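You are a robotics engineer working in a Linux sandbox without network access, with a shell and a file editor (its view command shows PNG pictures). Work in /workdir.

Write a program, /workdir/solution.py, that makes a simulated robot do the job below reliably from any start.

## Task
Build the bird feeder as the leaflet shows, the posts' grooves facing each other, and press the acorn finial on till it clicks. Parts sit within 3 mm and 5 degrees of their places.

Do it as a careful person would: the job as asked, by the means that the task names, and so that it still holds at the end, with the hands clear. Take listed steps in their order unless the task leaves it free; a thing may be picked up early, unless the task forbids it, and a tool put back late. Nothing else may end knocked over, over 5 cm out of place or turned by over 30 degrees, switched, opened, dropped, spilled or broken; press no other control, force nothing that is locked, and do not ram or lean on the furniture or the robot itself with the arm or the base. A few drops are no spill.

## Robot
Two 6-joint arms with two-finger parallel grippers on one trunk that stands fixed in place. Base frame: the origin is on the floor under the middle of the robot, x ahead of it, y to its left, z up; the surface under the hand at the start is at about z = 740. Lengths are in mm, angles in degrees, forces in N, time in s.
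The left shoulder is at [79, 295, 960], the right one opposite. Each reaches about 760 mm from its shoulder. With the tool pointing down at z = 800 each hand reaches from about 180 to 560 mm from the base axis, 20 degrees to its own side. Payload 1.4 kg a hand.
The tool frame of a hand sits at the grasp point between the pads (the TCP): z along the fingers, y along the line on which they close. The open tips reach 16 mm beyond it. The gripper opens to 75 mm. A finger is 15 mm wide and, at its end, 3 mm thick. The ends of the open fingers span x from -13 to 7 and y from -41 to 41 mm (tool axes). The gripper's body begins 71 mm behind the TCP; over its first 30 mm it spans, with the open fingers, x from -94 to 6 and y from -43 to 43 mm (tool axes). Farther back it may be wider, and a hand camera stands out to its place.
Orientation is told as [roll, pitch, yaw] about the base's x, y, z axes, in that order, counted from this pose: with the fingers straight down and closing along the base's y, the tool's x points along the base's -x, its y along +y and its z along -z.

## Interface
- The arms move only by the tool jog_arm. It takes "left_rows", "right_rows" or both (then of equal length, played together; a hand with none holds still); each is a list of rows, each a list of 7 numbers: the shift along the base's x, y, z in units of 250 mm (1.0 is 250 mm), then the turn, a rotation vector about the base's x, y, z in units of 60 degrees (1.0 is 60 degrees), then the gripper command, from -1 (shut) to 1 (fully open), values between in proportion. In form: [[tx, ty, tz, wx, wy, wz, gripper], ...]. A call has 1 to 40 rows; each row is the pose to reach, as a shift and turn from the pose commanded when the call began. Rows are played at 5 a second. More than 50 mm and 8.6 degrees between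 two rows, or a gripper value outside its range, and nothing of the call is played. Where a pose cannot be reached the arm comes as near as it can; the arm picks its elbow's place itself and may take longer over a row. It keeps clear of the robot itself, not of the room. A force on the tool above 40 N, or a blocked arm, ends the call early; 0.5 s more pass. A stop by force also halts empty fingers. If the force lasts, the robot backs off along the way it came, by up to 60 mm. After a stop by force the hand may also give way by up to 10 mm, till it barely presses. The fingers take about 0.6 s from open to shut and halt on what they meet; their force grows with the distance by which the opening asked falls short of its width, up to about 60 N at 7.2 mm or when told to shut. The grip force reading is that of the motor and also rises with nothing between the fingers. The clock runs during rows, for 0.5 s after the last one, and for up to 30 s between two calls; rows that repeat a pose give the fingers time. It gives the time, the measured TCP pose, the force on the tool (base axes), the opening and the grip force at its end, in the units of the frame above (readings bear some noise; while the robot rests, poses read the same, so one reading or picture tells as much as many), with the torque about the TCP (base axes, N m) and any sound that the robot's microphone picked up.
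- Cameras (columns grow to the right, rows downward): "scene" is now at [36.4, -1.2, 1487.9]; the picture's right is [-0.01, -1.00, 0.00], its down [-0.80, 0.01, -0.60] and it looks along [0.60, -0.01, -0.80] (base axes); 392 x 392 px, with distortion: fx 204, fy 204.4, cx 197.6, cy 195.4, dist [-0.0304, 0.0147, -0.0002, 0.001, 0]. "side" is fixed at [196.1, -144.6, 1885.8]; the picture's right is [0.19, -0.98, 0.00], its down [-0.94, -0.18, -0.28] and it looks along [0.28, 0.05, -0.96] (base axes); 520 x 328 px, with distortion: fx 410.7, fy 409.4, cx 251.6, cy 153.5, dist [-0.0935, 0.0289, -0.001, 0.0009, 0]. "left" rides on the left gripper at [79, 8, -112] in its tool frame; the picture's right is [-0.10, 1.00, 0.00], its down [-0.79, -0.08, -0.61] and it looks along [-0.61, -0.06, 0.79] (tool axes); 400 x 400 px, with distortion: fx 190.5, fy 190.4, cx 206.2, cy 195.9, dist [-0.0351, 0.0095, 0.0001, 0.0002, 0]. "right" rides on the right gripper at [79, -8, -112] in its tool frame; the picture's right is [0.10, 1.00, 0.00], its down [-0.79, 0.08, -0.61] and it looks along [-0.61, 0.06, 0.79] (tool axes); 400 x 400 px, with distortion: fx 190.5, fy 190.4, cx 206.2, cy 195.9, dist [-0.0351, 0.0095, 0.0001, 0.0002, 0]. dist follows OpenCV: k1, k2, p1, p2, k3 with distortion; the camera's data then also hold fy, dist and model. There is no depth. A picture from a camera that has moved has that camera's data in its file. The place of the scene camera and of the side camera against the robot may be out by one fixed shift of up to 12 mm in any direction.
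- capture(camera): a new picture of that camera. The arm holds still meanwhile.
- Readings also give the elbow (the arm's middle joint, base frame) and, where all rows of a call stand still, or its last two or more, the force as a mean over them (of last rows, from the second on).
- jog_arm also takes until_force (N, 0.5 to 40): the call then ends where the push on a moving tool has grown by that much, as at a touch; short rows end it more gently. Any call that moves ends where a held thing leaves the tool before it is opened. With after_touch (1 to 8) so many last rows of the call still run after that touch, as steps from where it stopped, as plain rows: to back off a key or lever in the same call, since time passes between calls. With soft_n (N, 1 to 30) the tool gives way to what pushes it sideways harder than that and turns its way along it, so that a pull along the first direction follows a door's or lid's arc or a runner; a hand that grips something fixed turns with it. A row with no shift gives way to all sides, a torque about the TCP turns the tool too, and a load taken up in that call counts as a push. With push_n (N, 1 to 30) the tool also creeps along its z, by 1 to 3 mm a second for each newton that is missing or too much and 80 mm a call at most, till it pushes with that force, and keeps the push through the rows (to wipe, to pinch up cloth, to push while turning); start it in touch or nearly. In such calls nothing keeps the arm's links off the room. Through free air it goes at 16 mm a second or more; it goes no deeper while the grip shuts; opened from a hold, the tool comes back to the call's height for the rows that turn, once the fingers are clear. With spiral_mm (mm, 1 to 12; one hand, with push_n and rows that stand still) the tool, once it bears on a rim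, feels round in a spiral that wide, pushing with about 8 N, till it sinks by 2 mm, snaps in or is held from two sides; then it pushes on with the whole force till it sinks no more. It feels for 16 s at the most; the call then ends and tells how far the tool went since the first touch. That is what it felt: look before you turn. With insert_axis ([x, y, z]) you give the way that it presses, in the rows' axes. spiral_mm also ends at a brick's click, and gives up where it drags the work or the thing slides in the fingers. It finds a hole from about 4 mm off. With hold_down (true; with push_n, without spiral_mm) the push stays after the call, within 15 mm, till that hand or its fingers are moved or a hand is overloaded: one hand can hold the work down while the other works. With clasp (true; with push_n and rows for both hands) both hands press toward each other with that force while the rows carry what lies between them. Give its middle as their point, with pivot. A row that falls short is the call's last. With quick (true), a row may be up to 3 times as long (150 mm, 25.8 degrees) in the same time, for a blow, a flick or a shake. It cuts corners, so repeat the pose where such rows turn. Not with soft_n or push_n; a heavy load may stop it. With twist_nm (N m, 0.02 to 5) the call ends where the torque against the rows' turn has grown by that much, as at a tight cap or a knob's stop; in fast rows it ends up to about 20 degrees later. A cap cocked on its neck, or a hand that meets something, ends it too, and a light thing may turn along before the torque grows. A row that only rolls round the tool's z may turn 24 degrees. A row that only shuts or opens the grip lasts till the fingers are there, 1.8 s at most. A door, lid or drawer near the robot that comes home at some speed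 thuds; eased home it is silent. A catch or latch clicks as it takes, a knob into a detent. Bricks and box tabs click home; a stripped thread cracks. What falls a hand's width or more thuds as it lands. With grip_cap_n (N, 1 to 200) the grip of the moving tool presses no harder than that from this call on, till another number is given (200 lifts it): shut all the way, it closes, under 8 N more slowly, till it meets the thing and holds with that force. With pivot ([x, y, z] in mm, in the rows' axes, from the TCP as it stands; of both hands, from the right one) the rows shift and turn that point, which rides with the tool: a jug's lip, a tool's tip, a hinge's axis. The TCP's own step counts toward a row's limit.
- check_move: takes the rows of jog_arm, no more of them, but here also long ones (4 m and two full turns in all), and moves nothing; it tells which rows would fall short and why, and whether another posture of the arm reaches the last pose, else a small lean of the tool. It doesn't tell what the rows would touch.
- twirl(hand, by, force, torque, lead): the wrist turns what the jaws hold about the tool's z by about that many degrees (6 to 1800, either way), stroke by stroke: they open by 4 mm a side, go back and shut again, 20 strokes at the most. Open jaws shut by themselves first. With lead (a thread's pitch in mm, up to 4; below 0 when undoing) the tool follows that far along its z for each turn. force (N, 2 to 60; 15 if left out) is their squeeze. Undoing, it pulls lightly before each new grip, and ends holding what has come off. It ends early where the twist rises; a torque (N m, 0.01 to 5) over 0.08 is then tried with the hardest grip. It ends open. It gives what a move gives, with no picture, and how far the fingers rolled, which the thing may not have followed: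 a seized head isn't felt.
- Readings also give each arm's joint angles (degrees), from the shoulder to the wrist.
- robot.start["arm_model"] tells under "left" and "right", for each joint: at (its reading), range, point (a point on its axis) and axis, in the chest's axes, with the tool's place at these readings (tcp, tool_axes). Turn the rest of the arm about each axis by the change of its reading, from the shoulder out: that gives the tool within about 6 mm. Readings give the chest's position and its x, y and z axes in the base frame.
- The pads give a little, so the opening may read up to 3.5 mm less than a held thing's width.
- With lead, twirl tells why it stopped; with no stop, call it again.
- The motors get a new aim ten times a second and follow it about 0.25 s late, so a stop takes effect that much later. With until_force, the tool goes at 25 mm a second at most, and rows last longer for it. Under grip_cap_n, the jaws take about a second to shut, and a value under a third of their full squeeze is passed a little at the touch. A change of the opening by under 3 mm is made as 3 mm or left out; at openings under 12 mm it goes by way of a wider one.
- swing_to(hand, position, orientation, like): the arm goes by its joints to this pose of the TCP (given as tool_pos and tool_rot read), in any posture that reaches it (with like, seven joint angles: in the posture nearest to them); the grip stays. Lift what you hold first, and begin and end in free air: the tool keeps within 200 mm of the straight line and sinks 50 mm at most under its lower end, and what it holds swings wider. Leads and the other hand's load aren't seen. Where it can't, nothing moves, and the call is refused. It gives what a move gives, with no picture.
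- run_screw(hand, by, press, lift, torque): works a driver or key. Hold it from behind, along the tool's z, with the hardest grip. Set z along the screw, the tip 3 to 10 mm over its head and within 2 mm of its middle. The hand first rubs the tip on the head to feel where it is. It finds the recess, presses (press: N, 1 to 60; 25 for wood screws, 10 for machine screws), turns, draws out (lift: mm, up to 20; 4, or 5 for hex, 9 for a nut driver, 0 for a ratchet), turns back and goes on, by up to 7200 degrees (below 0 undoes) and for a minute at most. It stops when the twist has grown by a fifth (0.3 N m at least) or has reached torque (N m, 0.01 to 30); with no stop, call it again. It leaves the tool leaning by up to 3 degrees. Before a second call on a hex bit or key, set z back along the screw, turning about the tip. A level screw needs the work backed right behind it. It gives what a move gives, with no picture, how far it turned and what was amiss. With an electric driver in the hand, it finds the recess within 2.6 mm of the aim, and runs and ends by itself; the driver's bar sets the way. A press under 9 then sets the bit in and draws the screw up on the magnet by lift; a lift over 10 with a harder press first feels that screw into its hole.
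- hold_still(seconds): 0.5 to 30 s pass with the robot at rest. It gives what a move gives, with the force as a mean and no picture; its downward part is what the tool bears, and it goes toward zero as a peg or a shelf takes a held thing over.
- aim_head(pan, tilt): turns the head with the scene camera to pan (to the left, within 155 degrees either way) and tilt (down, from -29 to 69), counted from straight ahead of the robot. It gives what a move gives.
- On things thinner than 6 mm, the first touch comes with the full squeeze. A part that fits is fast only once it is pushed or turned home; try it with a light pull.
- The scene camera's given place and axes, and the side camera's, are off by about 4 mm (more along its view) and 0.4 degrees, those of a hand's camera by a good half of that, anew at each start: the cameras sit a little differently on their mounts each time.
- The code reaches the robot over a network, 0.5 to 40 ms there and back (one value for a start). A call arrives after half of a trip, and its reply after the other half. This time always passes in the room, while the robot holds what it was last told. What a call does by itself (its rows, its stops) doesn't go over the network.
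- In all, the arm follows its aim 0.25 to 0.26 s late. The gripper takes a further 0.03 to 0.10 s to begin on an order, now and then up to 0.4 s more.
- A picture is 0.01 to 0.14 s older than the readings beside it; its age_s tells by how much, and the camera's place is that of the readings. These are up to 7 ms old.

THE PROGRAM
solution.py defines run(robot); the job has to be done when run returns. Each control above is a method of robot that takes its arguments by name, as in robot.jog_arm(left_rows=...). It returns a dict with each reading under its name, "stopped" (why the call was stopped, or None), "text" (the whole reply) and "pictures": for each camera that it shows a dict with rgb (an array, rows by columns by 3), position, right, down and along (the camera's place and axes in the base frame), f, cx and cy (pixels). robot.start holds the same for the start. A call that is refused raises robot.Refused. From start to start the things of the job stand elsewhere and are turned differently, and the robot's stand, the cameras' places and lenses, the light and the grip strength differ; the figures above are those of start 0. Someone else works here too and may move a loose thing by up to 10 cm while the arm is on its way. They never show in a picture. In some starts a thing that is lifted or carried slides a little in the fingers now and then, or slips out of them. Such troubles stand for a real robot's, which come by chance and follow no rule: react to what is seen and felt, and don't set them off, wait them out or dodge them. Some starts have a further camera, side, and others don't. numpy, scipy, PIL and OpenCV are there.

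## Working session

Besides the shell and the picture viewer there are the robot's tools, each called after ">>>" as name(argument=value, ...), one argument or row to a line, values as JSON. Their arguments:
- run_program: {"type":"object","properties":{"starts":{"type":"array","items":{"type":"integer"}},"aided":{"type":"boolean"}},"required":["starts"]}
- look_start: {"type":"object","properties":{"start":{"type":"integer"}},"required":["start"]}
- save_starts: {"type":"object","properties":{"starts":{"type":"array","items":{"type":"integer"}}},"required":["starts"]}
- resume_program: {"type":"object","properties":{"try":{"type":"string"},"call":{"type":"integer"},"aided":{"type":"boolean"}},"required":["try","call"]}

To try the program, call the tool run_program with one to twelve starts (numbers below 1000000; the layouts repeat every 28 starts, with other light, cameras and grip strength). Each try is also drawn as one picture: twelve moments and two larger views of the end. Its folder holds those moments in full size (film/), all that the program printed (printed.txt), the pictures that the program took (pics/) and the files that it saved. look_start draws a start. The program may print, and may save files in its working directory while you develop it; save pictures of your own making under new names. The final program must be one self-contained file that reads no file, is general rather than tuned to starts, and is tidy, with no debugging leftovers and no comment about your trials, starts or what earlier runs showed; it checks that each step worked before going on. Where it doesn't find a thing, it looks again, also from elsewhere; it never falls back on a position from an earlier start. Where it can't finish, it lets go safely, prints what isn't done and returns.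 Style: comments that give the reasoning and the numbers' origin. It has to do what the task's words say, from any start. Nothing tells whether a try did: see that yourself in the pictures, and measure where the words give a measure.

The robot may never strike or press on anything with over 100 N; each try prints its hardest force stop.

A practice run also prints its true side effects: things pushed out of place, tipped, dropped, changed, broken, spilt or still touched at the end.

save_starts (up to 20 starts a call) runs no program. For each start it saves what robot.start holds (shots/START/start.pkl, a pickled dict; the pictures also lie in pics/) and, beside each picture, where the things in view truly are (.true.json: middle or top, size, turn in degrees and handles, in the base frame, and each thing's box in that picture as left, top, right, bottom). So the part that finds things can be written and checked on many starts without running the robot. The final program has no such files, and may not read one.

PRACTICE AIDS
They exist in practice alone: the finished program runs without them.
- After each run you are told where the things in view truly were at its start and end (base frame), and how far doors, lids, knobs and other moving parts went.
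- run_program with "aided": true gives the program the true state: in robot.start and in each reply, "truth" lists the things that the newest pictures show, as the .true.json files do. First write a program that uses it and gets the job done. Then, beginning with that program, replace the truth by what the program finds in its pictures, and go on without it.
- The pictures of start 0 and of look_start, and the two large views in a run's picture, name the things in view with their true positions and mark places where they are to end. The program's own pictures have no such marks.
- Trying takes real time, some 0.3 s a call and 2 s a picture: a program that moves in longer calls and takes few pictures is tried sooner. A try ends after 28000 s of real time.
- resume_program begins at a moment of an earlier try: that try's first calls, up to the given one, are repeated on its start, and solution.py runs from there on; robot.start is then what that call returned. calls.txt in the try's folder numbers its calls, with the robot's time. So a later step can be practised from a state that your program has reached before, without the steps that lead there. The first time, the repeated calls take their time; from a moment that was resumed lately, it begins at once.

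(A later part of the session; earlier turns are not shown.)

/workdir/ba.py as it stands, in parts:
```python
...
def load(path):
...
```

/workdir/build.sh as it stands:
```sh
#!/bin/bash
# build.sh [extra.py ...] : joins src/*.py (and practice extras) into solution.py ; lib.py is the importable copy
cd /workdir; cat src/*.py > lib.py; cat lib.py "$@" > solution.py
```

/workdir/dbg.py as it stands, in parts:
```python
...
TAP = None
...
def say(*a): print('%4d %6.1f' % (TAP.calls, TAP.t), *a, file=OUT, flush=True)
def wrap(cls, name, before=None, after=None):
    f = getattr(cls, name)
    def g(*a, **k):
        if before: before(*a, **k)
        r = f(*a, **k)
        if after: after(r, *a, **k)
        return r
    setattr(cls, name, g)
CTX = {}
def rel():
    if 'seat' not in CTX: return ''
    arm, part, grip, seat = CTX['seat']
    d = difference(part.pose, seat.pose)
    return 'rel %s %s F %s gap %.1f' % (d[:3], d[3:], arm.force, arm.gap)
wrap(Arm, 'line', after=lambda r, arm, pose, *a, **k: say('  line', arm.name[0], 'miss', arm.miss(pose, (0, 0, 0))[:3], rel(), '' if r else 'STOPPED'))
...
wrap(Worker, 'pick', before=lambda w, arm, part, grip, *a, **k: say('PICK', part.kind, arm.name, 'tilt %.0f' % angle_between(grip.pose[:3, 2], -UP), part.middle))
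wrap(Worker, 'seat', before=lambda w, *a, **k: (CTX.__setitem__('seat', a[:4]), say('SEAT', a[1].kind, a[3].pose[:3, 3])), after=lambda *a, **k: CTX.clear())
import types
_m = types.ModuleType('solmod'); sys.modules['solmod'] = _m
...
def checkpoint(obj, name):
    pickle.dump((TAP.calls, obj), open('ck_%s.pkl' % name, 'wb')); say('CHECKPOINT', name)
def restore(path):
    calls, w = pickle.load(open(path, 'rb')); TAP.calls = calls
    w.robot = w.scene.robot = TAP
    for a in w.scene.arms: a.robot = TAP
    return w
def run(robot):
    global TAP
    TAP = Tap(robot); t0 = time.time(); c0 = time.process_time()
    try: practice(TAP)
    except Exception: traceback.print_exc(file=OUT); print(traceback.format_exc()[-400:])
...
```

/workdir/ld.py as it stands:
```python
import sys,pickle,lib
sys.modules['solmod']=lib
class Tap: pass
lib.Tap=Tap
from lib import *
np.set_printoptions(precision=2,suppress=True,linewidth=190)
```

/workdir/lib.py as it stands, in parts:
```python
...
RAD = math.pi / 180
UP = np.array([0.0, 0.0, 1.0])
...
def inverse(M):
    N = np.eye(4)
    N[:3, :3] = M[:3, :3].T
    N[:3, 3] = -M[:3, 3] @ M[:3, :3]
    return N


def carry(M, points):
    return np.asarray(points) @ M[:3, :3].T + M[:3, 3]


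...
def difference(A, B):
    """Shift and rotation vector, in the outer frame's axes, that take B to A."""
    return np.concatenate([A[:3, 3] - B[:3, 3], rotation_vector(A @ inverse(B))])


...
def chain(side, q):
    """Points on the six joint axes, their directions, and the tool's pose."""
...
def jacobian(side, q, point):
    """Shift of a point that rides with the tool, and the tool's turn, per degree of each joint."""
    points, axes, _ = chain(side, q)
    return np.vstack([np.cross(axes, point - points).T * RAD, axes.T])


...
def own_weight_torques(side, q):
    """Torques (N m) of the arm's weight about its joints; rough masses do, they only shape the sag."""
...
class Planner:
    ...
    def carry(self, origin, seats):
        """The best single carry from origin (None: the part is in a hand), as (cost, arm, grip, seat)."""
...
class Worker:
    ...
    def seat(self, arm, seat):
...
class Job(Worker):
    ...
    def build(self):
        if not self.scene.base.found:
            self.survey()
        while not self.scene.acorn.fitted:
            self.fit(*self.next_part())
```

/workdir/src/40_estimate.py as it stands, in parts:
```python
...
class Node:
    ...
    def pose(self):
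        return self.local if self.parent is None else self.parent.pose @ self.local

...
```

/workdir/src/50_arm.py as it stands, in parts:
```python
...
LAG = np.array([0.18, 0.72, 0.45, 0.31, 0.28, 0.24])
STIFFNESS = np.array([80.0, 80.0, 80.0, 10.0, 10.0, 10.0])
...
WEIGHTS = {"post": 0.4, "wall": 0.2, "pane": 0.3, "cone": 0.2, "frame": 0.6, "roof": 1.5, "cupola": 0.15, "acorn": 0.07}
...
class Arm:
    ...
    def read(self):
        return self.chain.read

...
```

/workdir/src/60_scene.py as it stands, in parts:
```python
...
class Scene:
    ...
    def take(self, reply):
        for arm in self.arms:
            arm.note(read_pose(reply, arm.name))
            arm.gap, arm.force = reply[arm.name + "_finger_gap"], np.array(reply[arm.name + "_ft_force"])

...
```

```bash
cd /workdir && python3 - <<'E'
p='dbg.py'; s=open(p).read()
s=s.replace("""    arm, part, grip, seat = CTX['seat']
    d = difference(part.pose, seat.pose)
""","""    arm, part, grip, seat = CTX['seat']
    d = difference(inverse(seat.pose) @ part.pose, np.eye(4))
""")
s=s.replace("""wrap(Worker, 'seat', before=lambda w, *a, **k: (CTX.__setitem__('seat', a[:4]), say('SEAT', a[1].kind, a[3].pose[:3, 3])), after=lambda *a, **k: CTX.clear())
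""","""wrap(Worker, 'seat', before=lambda w, arm, seat: (CTX.__setitem__('seat', (arm, arm.load, arm.grip, seat)), say('SEAT', arm.load.kind, seat.pose[:3, 3])), after=lambda *a, **k: (say('SEATED', rel()), CTX.clear()))
wrap(Fitting, 'stroke', after=lambda r, f, legs, corner=(0, 0): say('  stroke', r, 'corner', carry(inverse(f.seat.pose) @ f.part.pose, (*corner, 0)) - (*corner, f.seat.depth), rel()))
wrap(Fitting, 'enter', after=lambda r, f, aside: say(' ENTER', f.part.kind, r, aside))
wrap(Fitting, 'lower', after=lambda r, f: say(' LOWER', f.part.kind, r))
wrap(Worker, 'second_look', before=lambda *a: say(' SECOND LOOK'))
wrap(Worker, 'relocate', before=lambda w, t: say('RELOCATE', t.kind))
wrap(Job, 'recover', before=lambda w, t: (say('TROUBLE', t), print('TROUBLE', TAP.calls, t), CTX.clear()))
wrap(Job, 'fit', after=lambda r, w, part, goals: checkpoint(w, '%02d%s' % (sum(t.fitted for t in w.scene.things), part.kind)))
wrap(Worker, 'survey', after=lambda r, w: checkpoint(w, '00'))
""")
s=s.replace("""    pickle.dump((TAP.calls, obj), open('ck_%s.pkl' % name, 'wb')); say('CHECKPOINT', name)
""","""    pickle.dump((TAP.calls, obj), open('ck_%s.pkl' % name, 'wb')); say('CHECKPOINT', name)
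    open('ck_%s.key' % name, 'w').write(_key(TAP.last))
def _key(r): return str([list(np.round(r[k], 0)) for k in ('left_tool_pos', 'right_tool_pos', 'left_tool_rot', 'right_tool_rot')])
def job_for(robot):
    import glob
    if robot.start['t'] < 1: return Job(robot)
    def far(f): return np.abs(np.array(eval(open(f).read(), {'np': np})) - np.array(eval(_key(robot.start), {'np': np}))).sum()
    f = min(sorted(glob.glob('/workdir/runs/*/ck_*.key'))[::-1], key=far); print('resumed', f, far(f))
    w = restore(f[:-3] + 'pkl'); w.scene.take(robot.start); return w
""")
open(p,'w').write(s)
E
cat > prog.py <<'E'
def practice(robot):
    job_for(robot).build()
E
./build.sh dbg.py prog.py
```

```text
(no output)
```

>>> run_program(
  starts=[2,5,7,12],
)

```text
start 2: the program ran to its end; ended at 506 s after 250 calls; force stops 0; side effects: none; picture: runs/013_start2/film.png
truly, at the start (base frame, mm): feeder base middle [376.0, -16.0, 758.0], turned 116.0 degrees; seed cone middle [516.0, -189.0, 758.0], turned 18.0 degrees; grooved post middle [437.0, 346.0, 813.0], turned -81.0 degrees; grooved post middle [446.0, 287.0, 813.0], turned -81.0 degrees; grooved post middle [455.0, 227.0, 813.0], turned -81.0 degrees; grooved post middle [464.0, 168.0, 813.0], turned -81.0 degrees; port wall middle [311.0, 357.0, 797.0], turned -17.0 degrees; window pane middle [276.0, 242.0, 797.0], turned -17.0 degrees; port wall middle [293.0, 299.0, 797.0], turned -17.0 degrees; window pane middle [259.0, 184.0, 797.0], turned -17.0 degrees; top frame middle [326.0, -362.0, 746.0], turned 77.0 degrees; feeder roof middle [539.0, -450.0, 787.0], turned -101.0 degrees; round cupola roof middle [403.0, -232.0, 749.0], turned 15.0 degrees; acorn finial middle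 [527.0, 27.0, 752.0], turned -88.0 degrees; panel rack middle [285.0, 270.0, 754.0], turned -107.0 degrees; post rack middle [451.0, 257.0, 753.0], turned -81.0 degrees
truly, at the end (base frame, mm): feeder base middle [376.0, -16.0, 758.0], turned 116.0 degrees; seed cone middle [377.0, -15.0, 782.0], turned 37.0 degrees; grooved post middle [309.0, 7.0, 811.0], turned -64.0 degrees; grooved post middle [399.0, 52.0, 811.0], turned -154.0 degrees; grooved post middle [443.0, -38.0, 811.0], turned 115.0 degrees; grooved post middle [354.0, -82.0, 811.0], turned 25.0 degrees; port wall middle [398.0, -60.0, 813.0], turned 27.0 degrees; window pane middle [421.0, 8.0, 813.0], turned -64.0 degrees; port wall middle [353.0, 30.0, 813.0], turned -154.0 degrees; window pane middle [332.0, -37.0, 813.0], turned -63.0 degrees; top frame middle [377.0, -16.0, 870.0], turned -154.0 degrees; feeder roof middle [378.0, -16.0, 915.0], turned -64.0 degrees; round cupola roof middle [378.0, -16.0, 943.0], turned 38.0 degrees; acorn finial middle [527.0, 27.0, 752.0], turned -88.0 degrees; panel rack middle [285.0, 270.0, 754.0], turned -107.0 degrees; post rack middle [451.0, 257.0, 753.0], turned -81.0 degrees
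TROUBLE 250 no hand can bring the acorn to its place
TROUBLE 250 no hand can bring the acorn to its place
TROUBLE 250 no hand can bring the acorn to its place
026, in practice
    job_for(robot).build()
    ~~~~~~~~~~~~~~~~~~~~^^
  File "solution.py", line 1920, in build
    self.fit(*self.next_part())
    ~~~~~~~~^^^^^^^^^^^^^^^^^^^
  File "solution.py", line 1948, in g
    r = f(*a, **k)
  File "solution.py", line 1896, in fit
    raise Trouble(f"no hand can bring the {part.kind} to its place")
solmod.Trouble: no hand can bring the acorn to its place

calls 250 pics 71 sim 506 real 636 cpu 42

start 5: the program ran to its end; ended at 619 s after 310 calls; force stops 0; side effects: feeder hat is still touched; picture: runs/013_start5/film.png
truly, at the start (base frame, mm): feeder base middle [409.0, -7.0, 758.0], turned -152.0 degrees; seed cone middle [509.0, -185.0, 758.0], turned 19.0 degrees; grooved post middle [634.0, 346.0, 813.0], turned -87.0 degrees; grooved post middle [638.0, 286.0, 813.0], turned -87.0 degrees; grooved post middle [641.0, 226.0, 813.0], turned -87.0 degrees; grooved post middle [645.0, 166.0, 813.0], turned -87.0 degrees; port wall middle [466.0, 406.0, 797.0], turned -4.0 degrees; window pane middle [457.0, 286.0, 797.0], turned -4.0 degrees; port wall middle [461.0, 346.0, 797.0], turned -4.0 degrees; window pane middle [453.0, 226.0, 797.0], turned -4.0 degrees; top frame middle [347.0, -341.0, 746.0], turned 179.0 degrees; feeder roof middle [562.0, -425.0, 787.0], turned -88.0 degrees; round cupola roof middle [604.0, -55.0, 749.0], turned -92.0 degrees; acorn finial middle [566.0, -273.0, 752.0], turned 94.0 degrees; panel rack middle [459.0, 316.0, 754.0], turned -94.0 degrees; post rack middle [640.0, 256.0, 753.0],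 turned -87.0 degrees
truly, at the end (base frame, mm): feeder base middle [409.0, -7.0, 758.0], turned -152.0 degrees; seed cone middle [409.0, -7.0, 782.0], turned 40.0 degrees; grooved post middle [341.0, 14.0, 811.0], turned -62.0 degrees; grooved post middle [430.0, 61.0, 811.0], turned -152.0 degrees; grooved post middle [388.0, -74.0, 811.0], turned 27.0 degrees; grooved post middle [477.0, -27.0, 811.0], turned 118.0 degrees; port wall middle [385.0, 38.0, 813.0], turned 27.0 degrees; window pane middle [453.0, 18.0, 813.0], turned -62.0 degrees; port wall middle [432.0, -51.0, 813.0], turned 28.0 degrees; window pane middle [365.0, -29.0, 813.0], turned -62.0 degrees; top frame middle [408.0, -6.0, 870.0], turned -152.0 degrees; feeder roof middle [408.0, -6.0, 915.0], turned -62.0 degrees; round cupola roof middle [411.0, -10.0, 992.0], turned -65.0 degrees; acorn finial middle [566.0, -273.0, 752.0], turned 94.0 degrees; panel rack middle [459.0, 316.0, 754.0], turned -94.0 degrees; post rack middle [640.0, 256.0, 753.0], turned -87.0 degrees
TROUBLE 288 the cupola is not where it was
TROUBLE 302 the base is not where it was
TROUBLE 306 the base is not where it was
 File "solution.py", line 1948, in g
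    r = f(*a, **k)
  File "solution.py", line 1902, in fit
    self.seat(arm, seat)
    ~~~~~~~~~^^^^^^^^^^^
  File "solution.py", line 1948, in g
    r = f(*a, **k)
  File "solution.py", line 1784, in seat
    seen = self.watch(arm, seat)
  File "solution.py", line 1762, in watch
    raise Missing(seat.parent.root)
solmod.Missing: the base is not where it was

calls 310 pics 91 sim 619 real 756 cpu 41

start 7: the program ran to its end; ended at 615 s after 304 calls; force stops 0; side effects: feeder finial is still touched; feeder finial does not stay where it was left; picture: runs/013_start7/film.png
truly, at the start (base frame, mm): feeder base middle [455.0, -34.0, 758.0], turned 90.0 degrees; seed cone middle [276.0, -154.0, 758.0], turned -120.0 degrees; grooved post middle [504.0, 402.0, 813.0], turned -72.0 degrees; grooved post middle [523.0, 345.0, 813.0], turned -72.0 degrees; grooved post middle [542.0, 288.0, 813.0], turned -72.0 degrees; grooved post middle [560.0, 231.0, 813.0], turned -72.0 degrees; port wall middle [349.0, 340.0, 797.0], turned 0.0 degrees; window pane middle [349.0, 220.0, 797.0], turned 0.0 degrees; port wall middle [349.0, 280.0, 797.0], turned 0.0 degrees; window pane middle [350.0, 160.0, 797.0], turned 0.0 degrees; top frame middle [307.0, -393.0, 746.0], turned 65.0 degrees; feeder roof middle [523.0, -449.0, 787.0], turned -107.0 degrees; round cupola roof middle [516.0, -296.0, 749.0], turned -120.0 degrees; acorn finial middle [292.0, 61.0, 752.0], turned -137.0 degrees; panel rack middle [349.0, 250.0, 754.0], turned -90.0 degrees; post rack middle [532.0, 316.0, 753.0], turned -72.0 degrees
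truly, at the end (base frame, mm): feeder base middle [455.0, -34.0, 758.0], turned 90.0 degrees; seed cone middle [454.0, -34.0, 782.0], turned -102.0 degrees; grooved post middle [405.0, 17.0, 811.0], turned -90.0 degrees; grooved post middle [505.0, 16.0, 811.0], turned -179.0 degrees; grooved post middle [504.0, -84.0, 811.0], turned 90.0 degrees; grooved post middle [404.0, -84.0, 811.0], turned 0.0 degrees; port wall middle [505.0, -33.0, 813.0], turned -90.0 degrees; window pane middle [456.0, 16.0, 813.0], turned 0.0 degrees; port wall middle [405.0, -33.0, 813.0], turned -90.0 degrees; window pane middle [455.0, -84.0, 813.0], turned -1.0 degrees; top frame middle [455.0, -33.0, 870.0], turned 180.0 degrees; feeder roof middle [454.0, -33.0, 915.0], turned -90.0 degrees; round cupola roof middle [454.0, -33.0, 943.0], turned -81.0 degrees; acorn finial middle [448.0, -31.0, 1002.0], turned 133.0 degrees; leaflet middle [755.0, -61.0, 873.0], turned -91.0 degrees; panel rack middle [349.0, 250.0, 754.0], turned -90.0 degrees
TROUBLE 234 the right hand met something
TROUBLE 301 no free path for the left arm
TROUBLE 301 no free path for the left arm
TROUBLE 301 no free path for the left arm
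 File "solution.py", line 1948, in g
    r = f(*a, **k)
  File "solution.py", line 1902, in fit
    self.seat(arm, seat)
    ~~~~~~~~~^^^^^^^^^^^
  File "solution.py", line 1948, in g
    r = f(*a, **k)
  File "solution.py", line 1784, in seat
    seen = self.watch(arm, seat)
  File "solution.py", line 1762, in watch
    raise Missing(seat.parent.root)
solmod.Missing: the base is not where it was

calls 304 pics 86 sim 615 real 716 cpu 52

start 12: the program ran to its end; ended at 599 s after 300 calls; force stops 0; side effects: none; picture: runs/013_start12/film.png
truly, at the start (base frame, mm): feeder base middle [427.0, -13.0, 758.0], turned 171.0 degrees; seed cone middle [456.0, -168.0, 758.0], turned 56.0 degrees; grooved post middle [626.0, 323.0, 813.0], turned -100.0 degrees; grooved post middle [615.0, 264.0, 813.0], turned -100.0 degrees; grooved post middle [605.0, 205.0, 813.0], turned -100.0 degrees; grooved post middle [594.0, 146.0, 813.0], turned -100.0 degrees; port wall middle [435.0, 323.0, 797.0], turned 5.0 degrees; window pane middle [445.0, 203.0, 797.0], turned 5.0 degrees; port wall middle [440.0, 263.0, 797.0], turned 5.0 degrees; window pane middle [449.0, 143.0, 797.0], turned 5.0 degrees; top frame middle [370.0, -383.0, 746.0], turned 171.0 degrees; feeder roof middle [551.0, -382.0, 787.0], turned -1.0 degrees; round cupola roof middle [643.0, -74.0, 749.0], turned -99.0 degrees; acorn finial middle [413.0, -249.0, 752.0], turned 169.0 degrees; panel rack middle [442.0, 233.0, 754.0], turned -85.0 degrees
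truly, at the end (base frame, mm): feeder base middle [427.0, -13.0, 758.0], turned 171.0 degrees; seed cone middle [426.0, -13.0, 782.0], turned 67.0 degrees; grooved post middle [385.0, 45.0, 811.0], turned -99.0 degrees; grooved post middle [369.0, -54.0, 811.0], turned -9.0 degrees; grooved post middle [484.0, 28.0, 811.0], turned 169.0 degrees; grooved post middle [468.0, -70.0, 811.0], turned 80.0 degrees; port wall middle [476.0, -22.0, 813.0], turned 81.0 degrees; window pane middle [419.0, -62.0, 813.0], turned -10.0 degrees; port wall middle [377.0, -4.0, 813.0], turned -99.0 degrees; window pane middle [435.0, 37.0, 813.0], turned -10.0 degrees; top frame middle [373.0, -384.0, 746.0], turned 171.0 degrees; feeder roof middle [551.0, -382.0, 787.0], turned -1.0 degrees; round cupola roof middle [643.0, -74.0, 749.0], turned -99.0 degrees; acorn finial middle [413.0, -249.0, 752.0], turned 169.0 degrees; panel rack middle [442.0, 233.0, 754.0], turned -85.0 degrees
TROUBLE 168 the left arm cannot reach
TROUBLE 170 the base is not where it was
TROUBLE 300 the frame is not where it was
olution.py", line 1920, in build
    self.fit(*self.next_part())
    ~~~~~~~~^^^^^^^^^^^^^^^^^^^
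  File "solution.py", line 1948, in g
    r = f(*a, **k)
  File "solution.py", line 1908, in fit
    self.recover(trouble)
    ~~~~~~~~~~~~^^^^^^^^^
  File "solution.py", line 1948, in g
    r = f(*a, **k)
  File "solution.py", line 1913, in recover
    raise Trouble("dropped")
solmod.Trouble: dropped

calls 300 pics 83 sim 598 real 763 cpu 43
```

```bash
cd /workdir; cat > sm.sh <<'E'
#!/bin/bash
# sm.sh RUNPREFIX : one line per part
for r in /workdir/runs/$1*; do echo "== $r"; grep -E "PICK|ENTER|LOWER|SEATED|TROUBLE|Trouble|Error|SECOND|RELOC|!!|CHECKP" $r/log.txt | awk '{c=$1; $1=""; $2=""; 
 if ($3=="PICK") printf "\n%s %s %s%s", c, $4, substr($5,1,1), $7; else if ($3=="ENTER") printf " %s", ($5=="True"?"+":"-"); else if ($3=="LOWER") printf " %s", ($5=="True"?"home":"NOTHOME"); else if ($3=="SECOND") printf " 2nd"; else if ($3=="CHECKPOINT") printf " ck%s", c; else if ($3=="SEATED") {s=$0; sub(/ F .*/,"",s); sub(/ *SEATED rel/,"",s); gsub(/ +/," ",s); printf "%s", s} else printf "\n    %s%s", c, substr($0,1,200)}'; echo; done
E
chmod +x sm.sh; ./sm.sh 013
```

```text
== /workdir/runs/013_start12
 ck13
13 cone r20 - + home [ 0.1 -0.5 0. ] [-0. -0.1 0. ] ck33
33 post l30 + home [-0. -0. 0.] [-0.1 -0.3 -0.3]
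54 post r15 + home [-0.3 -0. 0. ] [ 0.1 -0. -0.1] ck73
73 post l30 + home [-0.1 0. 0. ] [-0.1 -0.2 -0.2] ck92
92 post l30 + home [-0.1 0. 0. ] [-0.1 -0.1 -0.2]
109 post l15 + home [-0.2 0.8 -1.4] [0.3 1. 1. ] ck126
126 post l30 + home [-0.1 0. 0. ] [-0.2 -0.2 0.1] ck143
143 wall l50 2nd - - - - 2nd
    168  TROUBLE the left arm cannot reach
    170  TROUBLE the base is not where it was
    170  RELOCATE base + NOTHOME [ 0. 0.2 -0. ] [ 0.3 -0. 0.3]
188 wall r30 - - - - 2nd - + home [ 0.3 0.4 -0. ] [0.4 0. 0.1] ck229
229 wall l25 + home [0.3 0.1 0. ] [-0.1 0. 0.1] ck247
247 pane l30 2nd - + NOTHOME [-0.2 0.3 0. ] [-0.1 -0. 0.3] ck272
272 pane l25 + home [-0.3 -0.1 -0. ] [-0.4 -0. 0.2] ck291
291 frame r15
    300  !! stopped in row 4 (right hand): the held thing left the tool; the commanded pose is now the measured one ['stopped in row 4 (right hand): the held thing left the tool; the commanded pose is now th
    300  TROUBLE the frame is not where it was
    raise 
    solmod.Trouble: 
== /workdir/runs/013_start2
 ck13
13 cone r10 + home [0.6 0. 0.1] [-0. 0.2 -0. ] ck34
34 post l20 - + home [0. 0.2 0. ] [ 0.1 -0.1 -0.2] ck55
55 post l10 - - - - 2nd - + home [ 0.1 -0.1 -0. ] [-0. 0.4 0.1] ck82
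82 post l10 + home [ 0. -0. 0.] [-0. -0.2 0.5] ck99
99 post l10 + home [0. 0. 0.] [-0.4 -0. 0.2] ck115
115 wall l40 - + home [-0.2 0.1 -0. ] [-0.3 0. -0.1] ck140
140 wall l5 + home [0.2 0.1 0. ] [ 0.5 -0. -0.1] ck157
157 pane l15 + home [ 0.1 -0.3 0. ] [-0.5 0. 0.1] ck175
175 pane l10 - - + home [ 0.1 -0.2 0. ] [-0.5 0. 0.3] ck199
199 frame r0 + home [-0.5 -0.1 0.1] [-0.1 -0.2 0.1] ck218
218 roof r20 + home [ 1.3 -0.8 0.3] [-0.1 0.2 -0.1] ck234
234 cupola r20 + home [-0.1 -0.3 -0.2] [ 0.3 0.5 -0. ] ck250
    250  TROUBLE no hand can bring the acorn to its place
    250  TROUBLE no hand can bring the acorn to its place
    250  TROUBLE no hand can bring the acorn to its place
    raise  hand can bring the {part.kind} to its place")
    solmod.Trouble:  hand can bring the acorn to its place
== /workdir/runs/013_start5
 ck13
13 cone r20 + home [-0.4 -0.2 -0. ] [ 0. -0.2 -0. ] ck31
31 post l35 + home [-0.1 0. 0. ] [-0.3 -0.1 0.3]
52 post l20 - - - - 2nd + home [-0. -0. 0.] [ 0. -0.3 -0.2] ck80
80 post l30 + home [-0.7 -1.1 -0.1] [-0.8 0.2 0.7]
98 post r0 - + home [-0. -0. 0.] [ 0.1 0.1 -0.3] ck119
119 post l30 + home [-0.2 0.1 0. ] [-0.3 -0.2 -0.2] ck138
138 post l30 + home [0. 0.1 0. ] [-0.3 0.1 0.4] ck154
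154 wall l50 - - - - 2nd + home [-0.1 0.4 0.5] [-0.7 0.4 -2. ] ck189
189 wall l20 + home [-0.5 0.2 -0. ] [0.4 0. 0.1] ck207
207 pane l25 + home [-0.4 -0.4 0. ] [-0.5 -0. 0.3] ck226
226 pane l20 + NOTHOME [-0. -0.1 0. ] [-0.4 0. 0. ] ck247
247 frame r15 + home [ 0. -0.5 0. ] [ 0. -0. -0.1] ck264
264 roof r25 + home [-0.7 1. 0. ] [ 0. -0. 0.] ck280
280 cupola r40
    288  TROUBLE the cupola is not where it was
    288  RELOCATE cupola
291 cupola l40
    302  TROUBLE the base is not where it was
    302  RELOCATE base
    306  TROUBLE the base is not where it was
    306  RELOCATE base
== /workdir/runs/013_start7
 ck13
13 cone l20 + home [-0.1 -0. -0.1] [-0.1 -0. -0. ] ck32
32 post l20 + home [-0. -0.1 0. ] [-0.3 -0.1 -0. ]
49 post r20 + home [-0.3 0.1 -0. ] [-0.2 -0.2 -0.2] ck68
68 post l25 - - - - 2nd - - - - 2nd - - + home [ 0.1 -0. -0. ] [-0.1 -0.1 0.3] ck110
110 post l25 + home [-0.7 0.7 -0. ] [0.4 0.7 1.2] ck129
129 post l20 + home [0.1 0.1 0. ] [-0.3 0.1 -0.1] ck145
145 wall l50 + home [-0.2 0. 0. ] [-0. 0. 0.1] ck166
166 wall l25 2nd + home [-0.2 -0.1 -0. ] [-0.2 -0. -0.2] ck189
189 pane r35 - + home [-0.1 0.3 0. ] [0.1 0. 0. ] ck209
209 pane l25 + home [-0.1 -0. 0. ] [ 0.1 0. -0.4] ck228
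228 frame r15
    234  !! None ["right hand out of reach, approached as far as the arm can: row 2 (row 2: the arm would meet the robot's body; short by 8.0 mm and 0.0 degrees)"]
    234  TROUBLE the right hand met something
234 frame r15 + home [ 0.4 -0.1 0.1] [ 0. -0.2 0. ] ck253
253 roof r25 + home [-0.6 0.1 0.3] [-0.1 0.1 0.1] ck269
269 cupola r30 + home [ 0. -0.1 -0.3] [0.2 0.3 0. ] ck287
287 acorn l60
    301  TROUBLE no free path for the left arm
    301  TROUBLE no free path for the left arm
    301  TROUBLE no free path for the left arm
    302  !! None ["left hand out of reach, approached as far as the arm can: row 5 (row 5: the arm would meet the robot's body; short by 24.0 mm and 2.0 degrees)"]
```

```bash
cd /workdir
cat > lg.sh <<'E'
#!/bin/bash
awk -v a=$2 -v b=$3 '$1>=a && $1<=b' /workdir/runs/$1*/log.txt | sed -E 's/ +/ /g; s/\[ /[/g' | cut -c1-${4:-210}
E
chmod +x lg.sh; ./lg.sh 013_start7 68 110; ./lg.sh 013_start2 62 78
```

```text
 68 137.1 pic 21 base:1490/0.83/1 post:435/0.93/1 cupol:265/0.91/4 cone:191/1.00/3 rel [-0.3 0.1 -0. ] [-0.2 -0.2 -0.2] F [0.8 0.2 -0.2] gap 42.2
 68 137.1 confirm post True 435/0.93/0.96/1 rel [-0.3 0.1 -0. ] [-0.2 -0.2 -0.2] F [0.8 0.2 -0.2] gap 42.2 doubt [0.28, 0.2, 0.1, 0.11, 0.17, 0.37]
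 68 137.1 SEATED rel [-0.3 0.1 -0. ] [-0.2 -0.2 -0.2] F [0.8 0.2 -0.2] gap 42.2
 68 137.1 CHECKPOINT 02post
 68 137.1 PICK post left tilt 25 [511.9 352. 813.5]
 69 142.9 travel r [190. -514.6 990.5] q [-56.2 5.3 96.8 78. -0.1 1.4] err [0.1 -0. 0. -0. 0.1 -0.3] droop [-0. 0. -0. -0.1 0. 0. ]
 70 146.6 travel l [441.2 367.6 948.3] q [13.2 12.8 99.4 42.3 -17.5 -27.7] err [-0. 0.1 -0.6 0.1 0.3 0. ] droop [0. -0. -0.2 -0.1 0. -0. ]
 71 146.6 pic 22 post :512/0.96/6 base:565/0.92/2 post:355/0.92/4 post:275/0.90/0 post:180/0.96/1 wall:313/0.89/1 pane:192/0.83/0 post:383/0.67/1 
 72 149.5 travel l [493.4 346.2 887.9] q [4.7 28. 91.2 36.4 4.7 13.8] err [-0.1 0. -0. 0.2 0.1 0.3] droop [0. -0. -0.2 -0. 0. 0. ]
 73 149.5 pic 23 post :650/1.00/5 post:304/0.96/1 post:536/0.86/0 post:383/0.90/0 
 73 149.5 confirm post rack True 650/1.00/0.97/5 
 73 149.5 confirm post True 304/0.96/0.96/1 
 74 151.1 line l miss [1. -0.3 1.4] 
 75 151.1 pic 24 post :730/1.00/4 post:336/0.97/1 post:619/0.91/0 post:449/0.94/0 
 75 151.1 confirm post rack True 730/1.00/0.97/4 
 75 151.1 confirm post True 336/0.97/0.92/1 
 76 152.4 line l miss [0.5 -0.1 -0.2] 
 77 153.9 grip 0 gap 23.2 
 78 155.9 line l miss [-1.7 -0.3 0.9] 
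 78 155.9 SEAT post [494.8 22.7 747.7]
 79 162.1 travel l [494.1 26.7 883.8] q [-28.9 56.5 42.1 68.3 -22.9 -56.9] err [-0.2 0.3 -0.9 0.2 -0. 0.1] droop [-0. 0.1 -0.7 -0. 0. 0.1]
 80 162.1 pic 25 base:1543/0.82/10 post:363/0.94/0 rel [-0.3 -2.5 40.4] [-0.3 0.2 0. ] F [-2.7 1.5 -0.8] gap 23.2
 80 162.1 confirm post True 363/0.94/0.94/0 rel [-0.3 -2.5 40.4] [-0.3 0.2 0. ] F [-2.7 1.5 -0.8] gap 23.2 doubt [0.16, 0.25, 0.29, 0.21, 0.13, 0.5]
 80 162.1 confirm base True 1543/0.82/0.97/10 rel [-0.3 -2.5 40.4] [-0.3 0.2 0. ] F [-2.7 1.5 -0.8] gap 23.2 doubt [0.16, 0.25, 0.29, 0.21, 0.13, 0.5]
 81 163.3 line l miss [-2. 0.6 -2.9] rel [-2.7 0.8 32.9] [0.1 0.4 0.1] F [-1.1 0.2 -0.8] gap 23.2 
 82 164.2 line l miss [0.8 -0.5 2.5] rel [0.9 -0.5 27.5] [0. -0. -0.2] F [1.5 -1.4 -0.1] gap 23.2 
 83 164.2 pic 26 base:1669/0.81/4 post:370/0.82/0 cone:150/0.88/2 rel [1.1 -1.1 26.9] [-0. -0.1 -0.3] F [1.5 -1.4 -0.1] gap 23.2
 83 164.2 confirm post True 370/0.82/0.96/0 rel [1.1 -1.1 26.9] [-0. -0.1 -0.3] F [1.5 -1.4 -0.1] gap 23.2 doubt [0.13, 0.2, 0.24, 0.18, 0.1, 0.43]
 83 164.2 confirm base True 1669/0.81/0.96/4 rel [1.1 -1.1 26.9] [-0. -0.1 -0.3] F [1.5 -1.4 -0.1] gap 23.2 doubt [0.13, 0.2, 0.24, 0.18, 0.1, 0.43]
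 84 169.8 stroke False corner [5.2 7.5 -0.7] rel [5.2 7.5 15.1] [1.1 -0.7 -0.2] F [-1. -0.9 3.5] gap 23.2
 84 169.8 ENTER post False [0. 0.]
 85 175.2 stroke False corner [-9.5 -3.5 0.3] rel [-9.6 -3.5 16.1] [-0.3 1.6 0.6] F [1.6 -0.8 1.9] gap 23.2
 85 175.2 ENTER post False [0. 0.]
 86 180.6 stroke False corner [-6.1 -1. -0.2] rel [-6.2 -1. 15.6] [-0. 1.4 0.3] F [-1.5 1.1 0.2] gap 23.2
 86 180.6 ENTER post False [0.6 0.9]
 87 185.9 stroke False corner [5.5 7.2 -0.9] rel [5.5 7.2 15. ] [0.8 -0.4 -0.1] F [-0.1 -0.9 3.6] gap 23.2
 87 185.9 ENTER post False [0.1 0.3]
 88 187.2 line l miss [-1.4 0.9 -6. ] rel [-2.4 1.4 46. ] [0.3 0.5 -0.1] F [-1.4 0.8 -0.8] gap 23.2 
 89 187.2 pic 27 base:1727/0.81/4 post:371/0.90/1 frame:167/0.99/1 rel [-2.9 1.4 47.4] [0.3 0.7 -0.1] F [-1.4 0.8 -0.8] gap 23.2
 89 187.2 confirm post True 371/0.90/0.93/1 rel [-2.9 1.4 47.4] [0.3 0.7 -0.1] F [-1.4 0.8 -0.8] gap 23.2 doubt [0.13, 0.19, 0.24, 0.16, 0.1, 0.39]
 89 187.2 confirm base True 1727/0.81/0.96/4 rel [-2.9 1.4 47.4] [0.3 0.7 -0.1] F [-1.4 0.8 -0.8] gap 23.2 doubt [0.13, 0.19, 0.24, 0.16, 0.1, 0.39]
 89 187.2 SECOND LOOK
 90 193.2 travel r [464.5 -123.1 1009.1] q [17.8 35.7 51.6 80.2 24.5 58.9] err [0.2 -0.4 0.7 -0.7 -0.1 -0.2] droop [0. -0. 0.3 -0.6 -0. -0. ]
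 91 193.2 pic 28 base:1208/0.84/5 panel:187/0.76/0 post:350/0.66/2 post:307/0.79/2 pane:156/0.65/0 rel [-2.7 1.4 47.4] [0.2 0.8 -0.3] F [-1.9 0.8 0. ] gap 23.2
 91 193.2 confirm post True 307/0.79/0.94/2 rel [-2.7 1.4 47.4] [0.2 0.8 -0.3] F [-1.9 0.8 0. ] gap 23.2 doubt [0.1, 0.17, 0.18, 0.14, 0.09, 0.35]
 91 193.2 confirm base True 1208/0.84/0.91/5 rel [-2.7 1.4 47.4] [0.2 0.8 -0.3] F [-1.9 0.8 0. ] gap 23.2 doubt [0.1, 0.17, 0.18, 0.14, 0.09, 0.35]
 92 194.6 line l miss [-0.2 0.9 1.2] rel [-0.3 1. 28.8] [0.1 0. 0. ] F [1. -0.6 1.1] gap 23.2 
 93 194.6 pic 29 base:1700/0.79/0 post:368/0.80/0 frame:152/0.97/1 rel [-0.2 0.9 28.9] [0.1 0. 0. ] F [1. -0.6 1.1] gap 23.2
 93 194.6 confirm post True 368/0.80/0.97/0 rel [-0.2 0.9 28.9] [0.1 0. 0. ] F [1. -0.6 1.1] gap 23.2 doubt [0.11, 0.17, 0.2, 0.13, 0.09, 0.32]
 93 194.6 confirm base True 1700/0.79/0.96/0 rel [-0.2 0.9 28.9] [0.1 0. 0. ] F [1. -0.6 1.1] gap 23.2 doubt [0.11, 0.17, 0.2, 0.13, 0.09, 0.32]
 94 200.2 stroke False corner [0.1 -3.3 -0.3] rel [0. -3.4 15.7] [-0.2 0.2 0.4] F [-1.5 1.8 1.4] gap 23.2
 94 200.2 ENTER post False [-0.2 -1.6]
 95 205.6 stroke False corner [-0.1 -1.7 -0.5] rel [-0.2 -1.7 15.5] [-0.3 0.1 0.4] F [-1.8 2.3 1.5] gap 23.2
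 95 205.6 ENTER post False [0.3 -0.4]
 96 210.9 stroke False corner [6.1 6.2 -0.6] rel [6.1 6.2 15.2] [1. -0.5 0.1] F [-3.1 0.6 3.1] gap 23.2
 96 210.9 ENTER post False [1.2 -0.8]
 97 216.3 stroke False corner [-3.8 0.4 -0.8] rel [-3.8 0.4 15.4] [0.3 0.9 0.2] F [-0.7 1.1 2.1] gap 23.2
 97 216.3 ENTER post False [-0.2 -0.4]
 98 217.6 line l miss [0. 0.3 -2.8] rel [-0.5 1. 42.8] [0.4 0.3 -0. ] F [-2.5 0.8 -1.6] gap 23.2 
 99 217.6 pic 30 base:1742/0.79/3 post:368/0.87/0 frame:167/0.99/0 rel [-1.2 1.3 43.7] [0.4 0.5 -0.1] F [-2.5 0.8 -1.6] gap 23.2
 99 217.6 confirm post True 368/0.87/0.92/0 rel [-1.2 1.3 43.7] [0.4 0.5 -0.1] F [-2.5 0.8 -1.6] gap 23.2 doubt [0.11, 0.17, 0.21, 0.13, 0.1, 0.3]
 99 217.6 confirm base True 1742/0.79/0.95/3 rel [-1.2 1.3 43.7] [0.4 0.5 -0.1] F [-2.5 0.8 -1.6] gap 23.2 doubt [0.11, 0.17, 0.21, 0.13, 0.1, 0.3]
 99 217.6 SECOND LOOK
 100 219.2 travel r [463.1 -122.2 1003.1] q [17.9 34.6 55.2 77.5 24.3 58.9] err [0.1 -0.1 -0.3 0.3 -0.1 -0.1] droop [0. -0. 0.2 -0.5 -0. -0. ]
 101 219.2 pic 31 base:1250/0.87/1 panel:181/0.80/0 post:356/0.61/1 post:311/0.80/2 pane:157/0.59/0 rel [-1.1 1.3 43.7] [0.4 0.6 -0.2] F [-1.4 1.4 -0.5] gap 23.2
 101 219.2 confirm post True 311/0.80/0.95/2 rel [-1.1 1.3 43.7] [0.4 0.6 -0.2] F [-1.4 1.4 -0.5] gap 23.2 doubt [0.12, 0.18, 0.17, 0.12, 0.09, 0.28]
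 101 219.2 confirm base True 1250/0.87/0.90/1 rel [-1.1 1.3 43.7] [0.4 0.6 -0.2] F [-1.4 1.4 -0.5] gap 23.2 doubt [0.12, 0.18, 0.17, 0.12, 0.09, 0.28]
 102 220.9 line l miss [-0.2 0.4 -2.4] rel [-0.6 0.7 32.4] [0.2 0.2 0. ] F [1.7 -0.4 -0.7] gap 23.2 
 103 220.9 pic 32 base:1702/0.79/1 post:368/0.82/0 frame:158/0.98/0 rel [-0.6 0.7 32.5] [0.2 0.2 -0. ] F [1.7 -0.4 -0.7] gap 23.2
 103 220.9 confirm post True 368/0.82/0.94/0 rel [-0.6 0.7 32.5] [0.2 0.2 -0. ] F [1.7 -0.4 -0.7] gap 23.2 doubt [0.1, 0.15, 0.18, 0.11, 0.09, 0.27]
 103 220.9 confirm base True 1702/0.79/0.96/1 rel [-0.6 0.7 32.5] [0.2 0.2 -0. ] F [1.7 -0.4 -0.7] gap 23.2 doubt [0.1, 0.15, 0.18, 0.11, 0.09, 0.27]
 104 226.5 stroke False corner [-2. -2.1 -0.2] rel [-2.1 -2.1 15.8] [-0. 0.2 0.5] F [-2.4 2.1 0.5] gap 23.2
 104 226.5 ENTER post False [-1.7 -1.4]
 105 231.8 stroke False corner [-2.9 -1.3 -0.1] rel [-2.9 -1.4 15.9] [0.1 0.2 0.2] F [-2.2 1.6 0.9] gap 23.2
 105 231.8 ENTER post False [-2.3 0.3]
 106 237.2 stroke True corner [0.1 1.1 -8.3] rel [0.1 1.1 7.6] [-0. -0.1 0.1] F [0.9 -0.6 0.2] gap 23.2
 106 237.2 ENTER post True [-1.4 1.3]
 107 238.9 stroke True corner [0.7 0.2 -15.7] rel [0.7 0.2 0.3] [-0. -0.2 0.1] F [1.2 -1.1 1. ] gap 23.2
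 107 238.9 LOWER post True
 108 240.4 grip 42.0 gap 42.2 rel [0.7 0.2 -0.2] [-0. -0.2 0.1] F [0. -1.3 0.4] gap 42.2
 109 241.9 line l miss [-0.3 1.3 -2.1] rel [0. 0. 0.] [0. 0. 0.] F [1. 0.2 -0.5] gap 42.2 
 110 241.9 pic 33 base:1474/0.81/1 post:300/0.82/1 post:200/0.99/5 rel [0.1 -0. -0. ] [-0.1 -0.1 0.3] F [1. 0.2 -0.5] gap 42.2
 110 241.9 confirm post True 300/0.82/0.95/1 rel [0.1 -0. -0. ] [-0.1 -0.1 0.3] F [1. 0.2 -0.5] gap 42.2 doubt [0.23, 0.28, 0.1, 0.19, 0.13, 0.5]
 110 241.9 SEATED rel [0.1 -0. -0. ] [-0.1 -0.1 0.3] F [1. 0.2 -0.5] gap 42.2
 110 241.9 CHECKPOINT 03post
 110 241.9 PICK post left tilt 25 [549.9 238. 813.3]
 62 134.1 line l miss [-0.8 0.4 -0.2] 
 62 134.1 SEAT post [352.8 -83.5 748. ]
 63 141.5 travel l [352.3 -84.9 883.7] q [-51.5 48.2 55.9 69.7 7.2 82.2] err [0.1 -0.5 0.4 -0.1 -0.1 -0.2] droop [-0. -0.3 0.2 -0.1 0. -0.1]
 64 141.5 pic 19 base:1429/0.89/15 post :315/0.96/3 post:335/0.84/1 panel:159/0.91/1 cupol:272/0.94/12 post:352/0.94/2 rel [0.8 2.4 34.8] [0.7 -0.4 -0.1] F [0.5 -2.4 0.3] gap 23.2
 64 141.5 confirm post True 335/0.84/0.95/1 rel [0.8 2.4 34.8] [0.7 -0.4 -0.1] F [0.5 -2.4 0.3] gap 23.2 doubt [0.28, 0.2, 0.32, 0.11, 0.2, 0.49]
 64 141.5 confirm base True 1429/0.89/0.90/15 rel [0.8 2.4 34.8] [0.7 -0.4 -0.1] F [0.5 -2.4 0.3] gap 23.2 doubt [0.28, 0.2, 0.32, 0.11, 0.2, 0.49]
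 65 142.8 line l miss [0.5 0.3 0.9] rel [-0.7 -0.2 29.1] [-0.1 0.1 -0. ] F [0.8 -0.8 -1.5] gap 23.2 
 66 142.8 pic 20 base:1418/0.87/3 post :280/0.96/1 post:332/0.77/0 cupol:271/0.95/2 post:334/0.95/0 rel [-1. -0.5 29.2] [-0.2 0. -0. ] F [0.8 -0.8 -1.5] gap 23.2
 66 142.8 confirm post True 332/0.77/0.93/0 rel [-1. -0.5 29.2] [-0.2 0. -0. ] F [0.8 -0.8 -1.5] gap 23.2 doubt [0.22, 0.16, 0.28, 0.09, 0.17, 0.43]
 66 142.8 confirm base True 1418/0.87/0.88/3 rel [-1. -0.5 29.2] [-0.2 0. -0. ] F [0.8 -0.8 -1.5] gap 23.2 doubt [0.22, 0.16, 0.28, 0.09, 0.17, 0.43]
 67 148.6 stroke False corner [6.9 4.9 -1.1] rel [6.9 4.9 14.8] [0.3 -1. 0.1] F [-0.3 2. 3.1] gap 23.2
 67 148.6 ENTER post False [0. 0.]
 68 153.9 stroke False corner [5.4 4.3 -0.9] rel [5.4 4.3 15. ] [0.2 -0.6 0.1] F [1.3 -0.8 5.4] gap 23.2
 68 153.9 ENTER post False [0. 0.]
 69 159.3 stroke False corner [7.1 5.2 -1. ] rel [7.1 5.2 14.8] [0.3 -0.7 -0. ] F [0.6 -0.4 4.5] gap 23.2
 69 159.3 ENTER post False [-0. -0.]
 70 164.6 stroke False corner [6.8 5.3 -0.8] rel [6.8 5.3 15.1] [0.6 -1. 0.1] F [0.8 -0.7 6. ] gap 23.2
 70 164.6 ENTER post False [0. -0.4]
 71 166.0 line l miss [0.1 1.1 -2.6] rel [-0. -1.6 42.6] [-0.4 -0.3 -0. ] F [-1.6 1. -1.4] gap 23.2 
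 72 166.0 pic 21 base:1427/0.87/2 post :321/0.99/0 post:329/0.84/0 cupol:262/0.97/1 post:361/0.98/3 rel [0.4 -1. 42.7] [-0.4 -0.4 0.1] F [-1.6 1. -1.4] gap 23.2
 72 166.0 confirm post True 329/0.84/0.96/0 rel [0.4 -1. 42.7] [-0.4 -0.4 0.1] F [-1.6 1. -1.4] gap 23.2 doubt [0.18, 0.14, 0.25, 0.08, 0.15, 0.38]
 72 166.0 confirm base True 1427/0.87/0.88/2 rel [0.4 -1. 42.7] [-0.4 -0.4 0.1] F [-1.6 1. -1.4] gap 23.2 doubt [0.18, 0.14, 0.25, 0.08, 0.15, 0.38]
 72 166.0 SECOND LOOK
 73 173.4 travel r [310.7 -281.2 961.1] q [-15.7 -6.9 119.4 68.6 44.2 97.1] err [0.3 0.5 0.1 0.2 0.2 0. ] droop [-0.1 0. -0.2 -0.1 0.1 -0. ]
 74 173.4 pic 22 base:699/0.87/2 panel:152/0.96/2 cupol:176/0.81/4 post:175/0.82/3 post:269/0.81/0 rel [0.1 -1.1 42.9] [-0.4 -0.5 0.1] F [-1.1 2. -0.2] gap 23.2
 74 173.4 confirm post True 175/0.82/0.84/3 rel [0.1 -1.1 42.9] [-0.4 -0.5 0.1] F [-1.1 2. -0.2] gap 23.2 doubt [0.17, 0.19, 0.21, 0.08, 0.13, 0.37]
 74 173.4 confirm base True 699/0.87/0.87/2 rel [0.1 -1.1 42.9] [-0.4 -0.5 0.1] F [-1.1 2. -0.2] gap 23.2 doubt [0.17, 0.19, 0.21, 0.08, 0.13, 0.37]
 75 174.9 line l miss [0.4 0.6 -1.9] rel [-0.1 -0.9 31.9] [-0.4 -0.3 -0. ] F [-0.2 -0.1 -0.5] gap 23.2 
 76 174.9 pic 23 base:1436/0.89/1 post :290/0.97/1 post:333/0.74/1 cupol:269/0.91/1 post:332/0.98/1 rel [-0.2 -0.8 31.9] [-0.3 -0.3 -0. ] F [-0.2 -0.1 -0.5] gap 23.2
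 76 174.9 confirm post True 333/0.74/0.95/1 rel [-0.2 -0.8 31.9] [-0.3 -0.3 -0. ] F [-0.2 -0.1 -0.5] gap 23.2 doubt [0.15, 0.13, 0.2, 0.07, 0.12, 0.34]
 76 174.9 confirm base True 1436/0.89/0.89/1 rel [-0.2 -0.8 31.9] [-0.3 -0.3 -0. ] F [-0.2 -0.1 -0.5] gap 23.2 doubt [0.15, 0.13, 0.2, 0.07, 0.12, 0.34]
 77 180.6 stroke False corner [7.5 5.2 -0.4] rel [7.5 5.1 15.5] [0.3 -0.6 0.1] F [0.2 1.7 4.9] gap 23.2
 77 180.6 ENTER post False [1.4 0.3]
 78 185.9 stroke True corner [-0.3 -0.1 -6.9] rel [-0.3 -0.1 9.1] [0.1 -0.1 -0.2] F [-0.7 0.1 0.3] gap 23.2
 78 185.9 ENTER post True [-0.1 -0.9]
```

```bash
cd /workdir && cat > an11.py <<'E'
from ld import *
import glob
import matplotlib; matplotlib.use('Agg'); import matplotlib.pyplot as plt
E
python3 -c "import matplotlib" 2>&1 | tail -1; cat > an11.py <<'E'
from ld import *
import glob
R=[]
for run in sorted(glob.glob('runs/013*')):
    M=pickle.load(open(run+'/moves.pkl','rb')); last={}
    for m in M:
        prev=last.get(m['side']); last[m['side']]=m
        if not m['free'] or prev is None: continue
        P=np.vstack([prev['motors'],m['path']]); side=m['side']
        lw=np.zeros(6)
        if m['load']: lw=jacobian(side,m['motors'],carry(chain(side,m['motors'])[2],m['com']))[:3].T@UP/1000/RAD/STIFFNESS/RAD
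        R.append(dict(run=run,side=side,way=m['way'],e=m['cmd']-m['motors'],step=P[-1]-P[-2],tot=P[-1]-P[0],n=len(P)-1,tau=own_weight_torques(side,m['motors']),load=m['load'],lw=lw,q=m['motors']))
g=lambda k:np.array([r[k] for r in R])
way,e,step,tot,tau,lw,load=map(g,('way','e','step','tot','tau','lw','load'))
W=np.array([WEIGHTS.get(l,0) for l in load])
print(len(R))
for kind in WEIGHTS:
    s=load==kind
    if s.sum():
        y=(e[s]-way[s]*LAG)[:,[1,3,4,5]]; x=lw[s][:,[1,3,4,5]]; print(kind,s.sum(),'weight %.2f'%((x*y).sum()/(x*x).sum()))
e=e-lw*W[:,None]
for j in range(6):
    print('J',j+1,'tau',tau[:,j].mean().round(1),tau[:,j].std().round(1))
    for sg in (1,-1):
        out=[]
        for lo,hi in ((0,.15),(.15,.4),(.4,.8),(.8,1.5),(1.5,3),(3,9)):
            s=(way[:,j]==sg)&(abs(step[:,j])>=lo)&(abs(step[:,j])<hi)
            out.append('%3d %.2f±%.2f'%(s.sum(),(e[s,j]*sg).mean(),e[s,j].std()) if s.sum()>2 else ' '*13)
        s=way[:,j]==sg
        c=np.polyfit(abs(tau[s,j]),e[s,j]*sg,1) if tau[s,j].std()>.01 else ''
        print('  ',sg,' | '.join(out),c)
# cross terms
for j in range(6):
    s=way[:,j]!=0
    A=np.column_stack([way[s,j],np.ones(s.sum()),tau[s,j],way[s,j]*abs(tau[s,j]),step[s]]); x=np.linalg.lstsq(A,e[s,j],rcond=None)[0]; print(j+1,x,(A@x-e[s,j]).std().round(2))
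E
python3 an11.py
```

```text
ModuleNotFoundError: No module named 'matplotlib'
408
post 52 weight 0.42
wall 37 weight 0.33
pane 20 weight 0.54
cone 8 weight 0.04
frame 7 weight 0.07
roof 6 weight 2.19
cupola 9 weight 0.43
acorn 1 weight -0.27
J 1 tau 0.0 0.0
   1  55 0.23±0.15 |  43 0.24±0.10 |  20 0.20±0.11 |   8 0.21±0.16 |  48 0.22±0.18 |   9 0.14±0.15 
   -1  69 0.15±0.17 |  35 0.24±0.11 |  18 0.25±0.17 |  17 0.23±0.15 |  33 0.17±0.15 |  10 0.21±0.22 
J 2 tau 9.5 2.9
   1  15 0.50±0.64 |  27 0.57±0.24 |  65 0.69±0.35 |  69 0.62±0.26 |  85 0.57±0.35 |   3 0.74±0.12 [0.04 0.18]
   -1  20 0.67±0.25 |  34 0.69±0.32 |  53 0.68±0.37 |  22 0.66±0.25 |   7 0.93±0.46 |               [0.04 0.36]
J 3 tau 5.4 0.6
   1  22 0.18±0.46 |  28 0.18±0.29 |  47 0.31±0.38 |  52 0.34±0.40 |  80 0.27±0.43 |  25 0.40±0.51 [0.   0.28]
   -1  16 0.09±0.38 |  32 0.38±0.26 |  26 0.59±0.49 |  35 0.44±0.43 |  32 0.40±0.68 |   7 0.82±0.85 [ 0.15 -0.38]
J 4 tau 0.5 0.3
   1  13 -0.06±0.26 |  25 0.25±0.29 |  33 0.26±0.38 |  23 0.22±0.35 |  12 0.22±0.51 |               [-0.03  0.22]
   -1  19 0.07±0.43 |  19 0.15±0.33 |  45 0.30±0.47 |  61 0.34±0.36 | 125 0.32±0.29 |  31 0.49±0.39 [0.11 0.25]
J 5 tau 0.0 0.2
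   1  80 0.25±0.22 |  40 0.23±0.17 |  36 0.39±0.18 |  18 0.35±0.19 |  13 0.42±0.16 |               [0.52 0.23]
   -1  79 0.26±0.16 |  47 0.33±0.20 |  27 0.43±0.36 |  27 0.41±0.25 |   8 0.42±0.14 |   3 0.33±0.02 [0.5  0.28]
J 6 tau -0.0 0.0
   1  66 0.16±0.13 |  37 0.21±0.17 |  18 0.26±0.19 |  19 0.33±0.35 |  25 0.28±0.22 |  18 0.42±0.32 
   -1  74 0.21±0.15 |  45 0.36±0.19 |  21 0.22±0.18 |  15 0.34±0.20 |  21 0.40±0.21 |  17 0.29±0.18 
1 [ 0.21 -0.   -0.   -0.    0.   -0.   -0.01 -0.02 -0.   -0.01] 0.15
2 [ 0.21 -0.11  0.    0.04  0.    0.05  0.02  0.   -0.02  0.  ] 0.32
3 [-0.    0.39 -0.08  0.06 -0.02 -0.01  0.04  0.02  0.03  0.01] 0.45
4 [ 0.16  0.    0.    0.05 -0.01 -0.06 -0.05  0.03  0.03 -0.02] 0.36
5 [ 0.23  0.   -0.2   0.33 -0.03 -0.03 -0.01 -0.    0.06  0.01] 0.2
6 [  0.23  -0.     5.13 -10.41   0.     0.01   0.02   0.04  -0.01   0.06] 0.2
```

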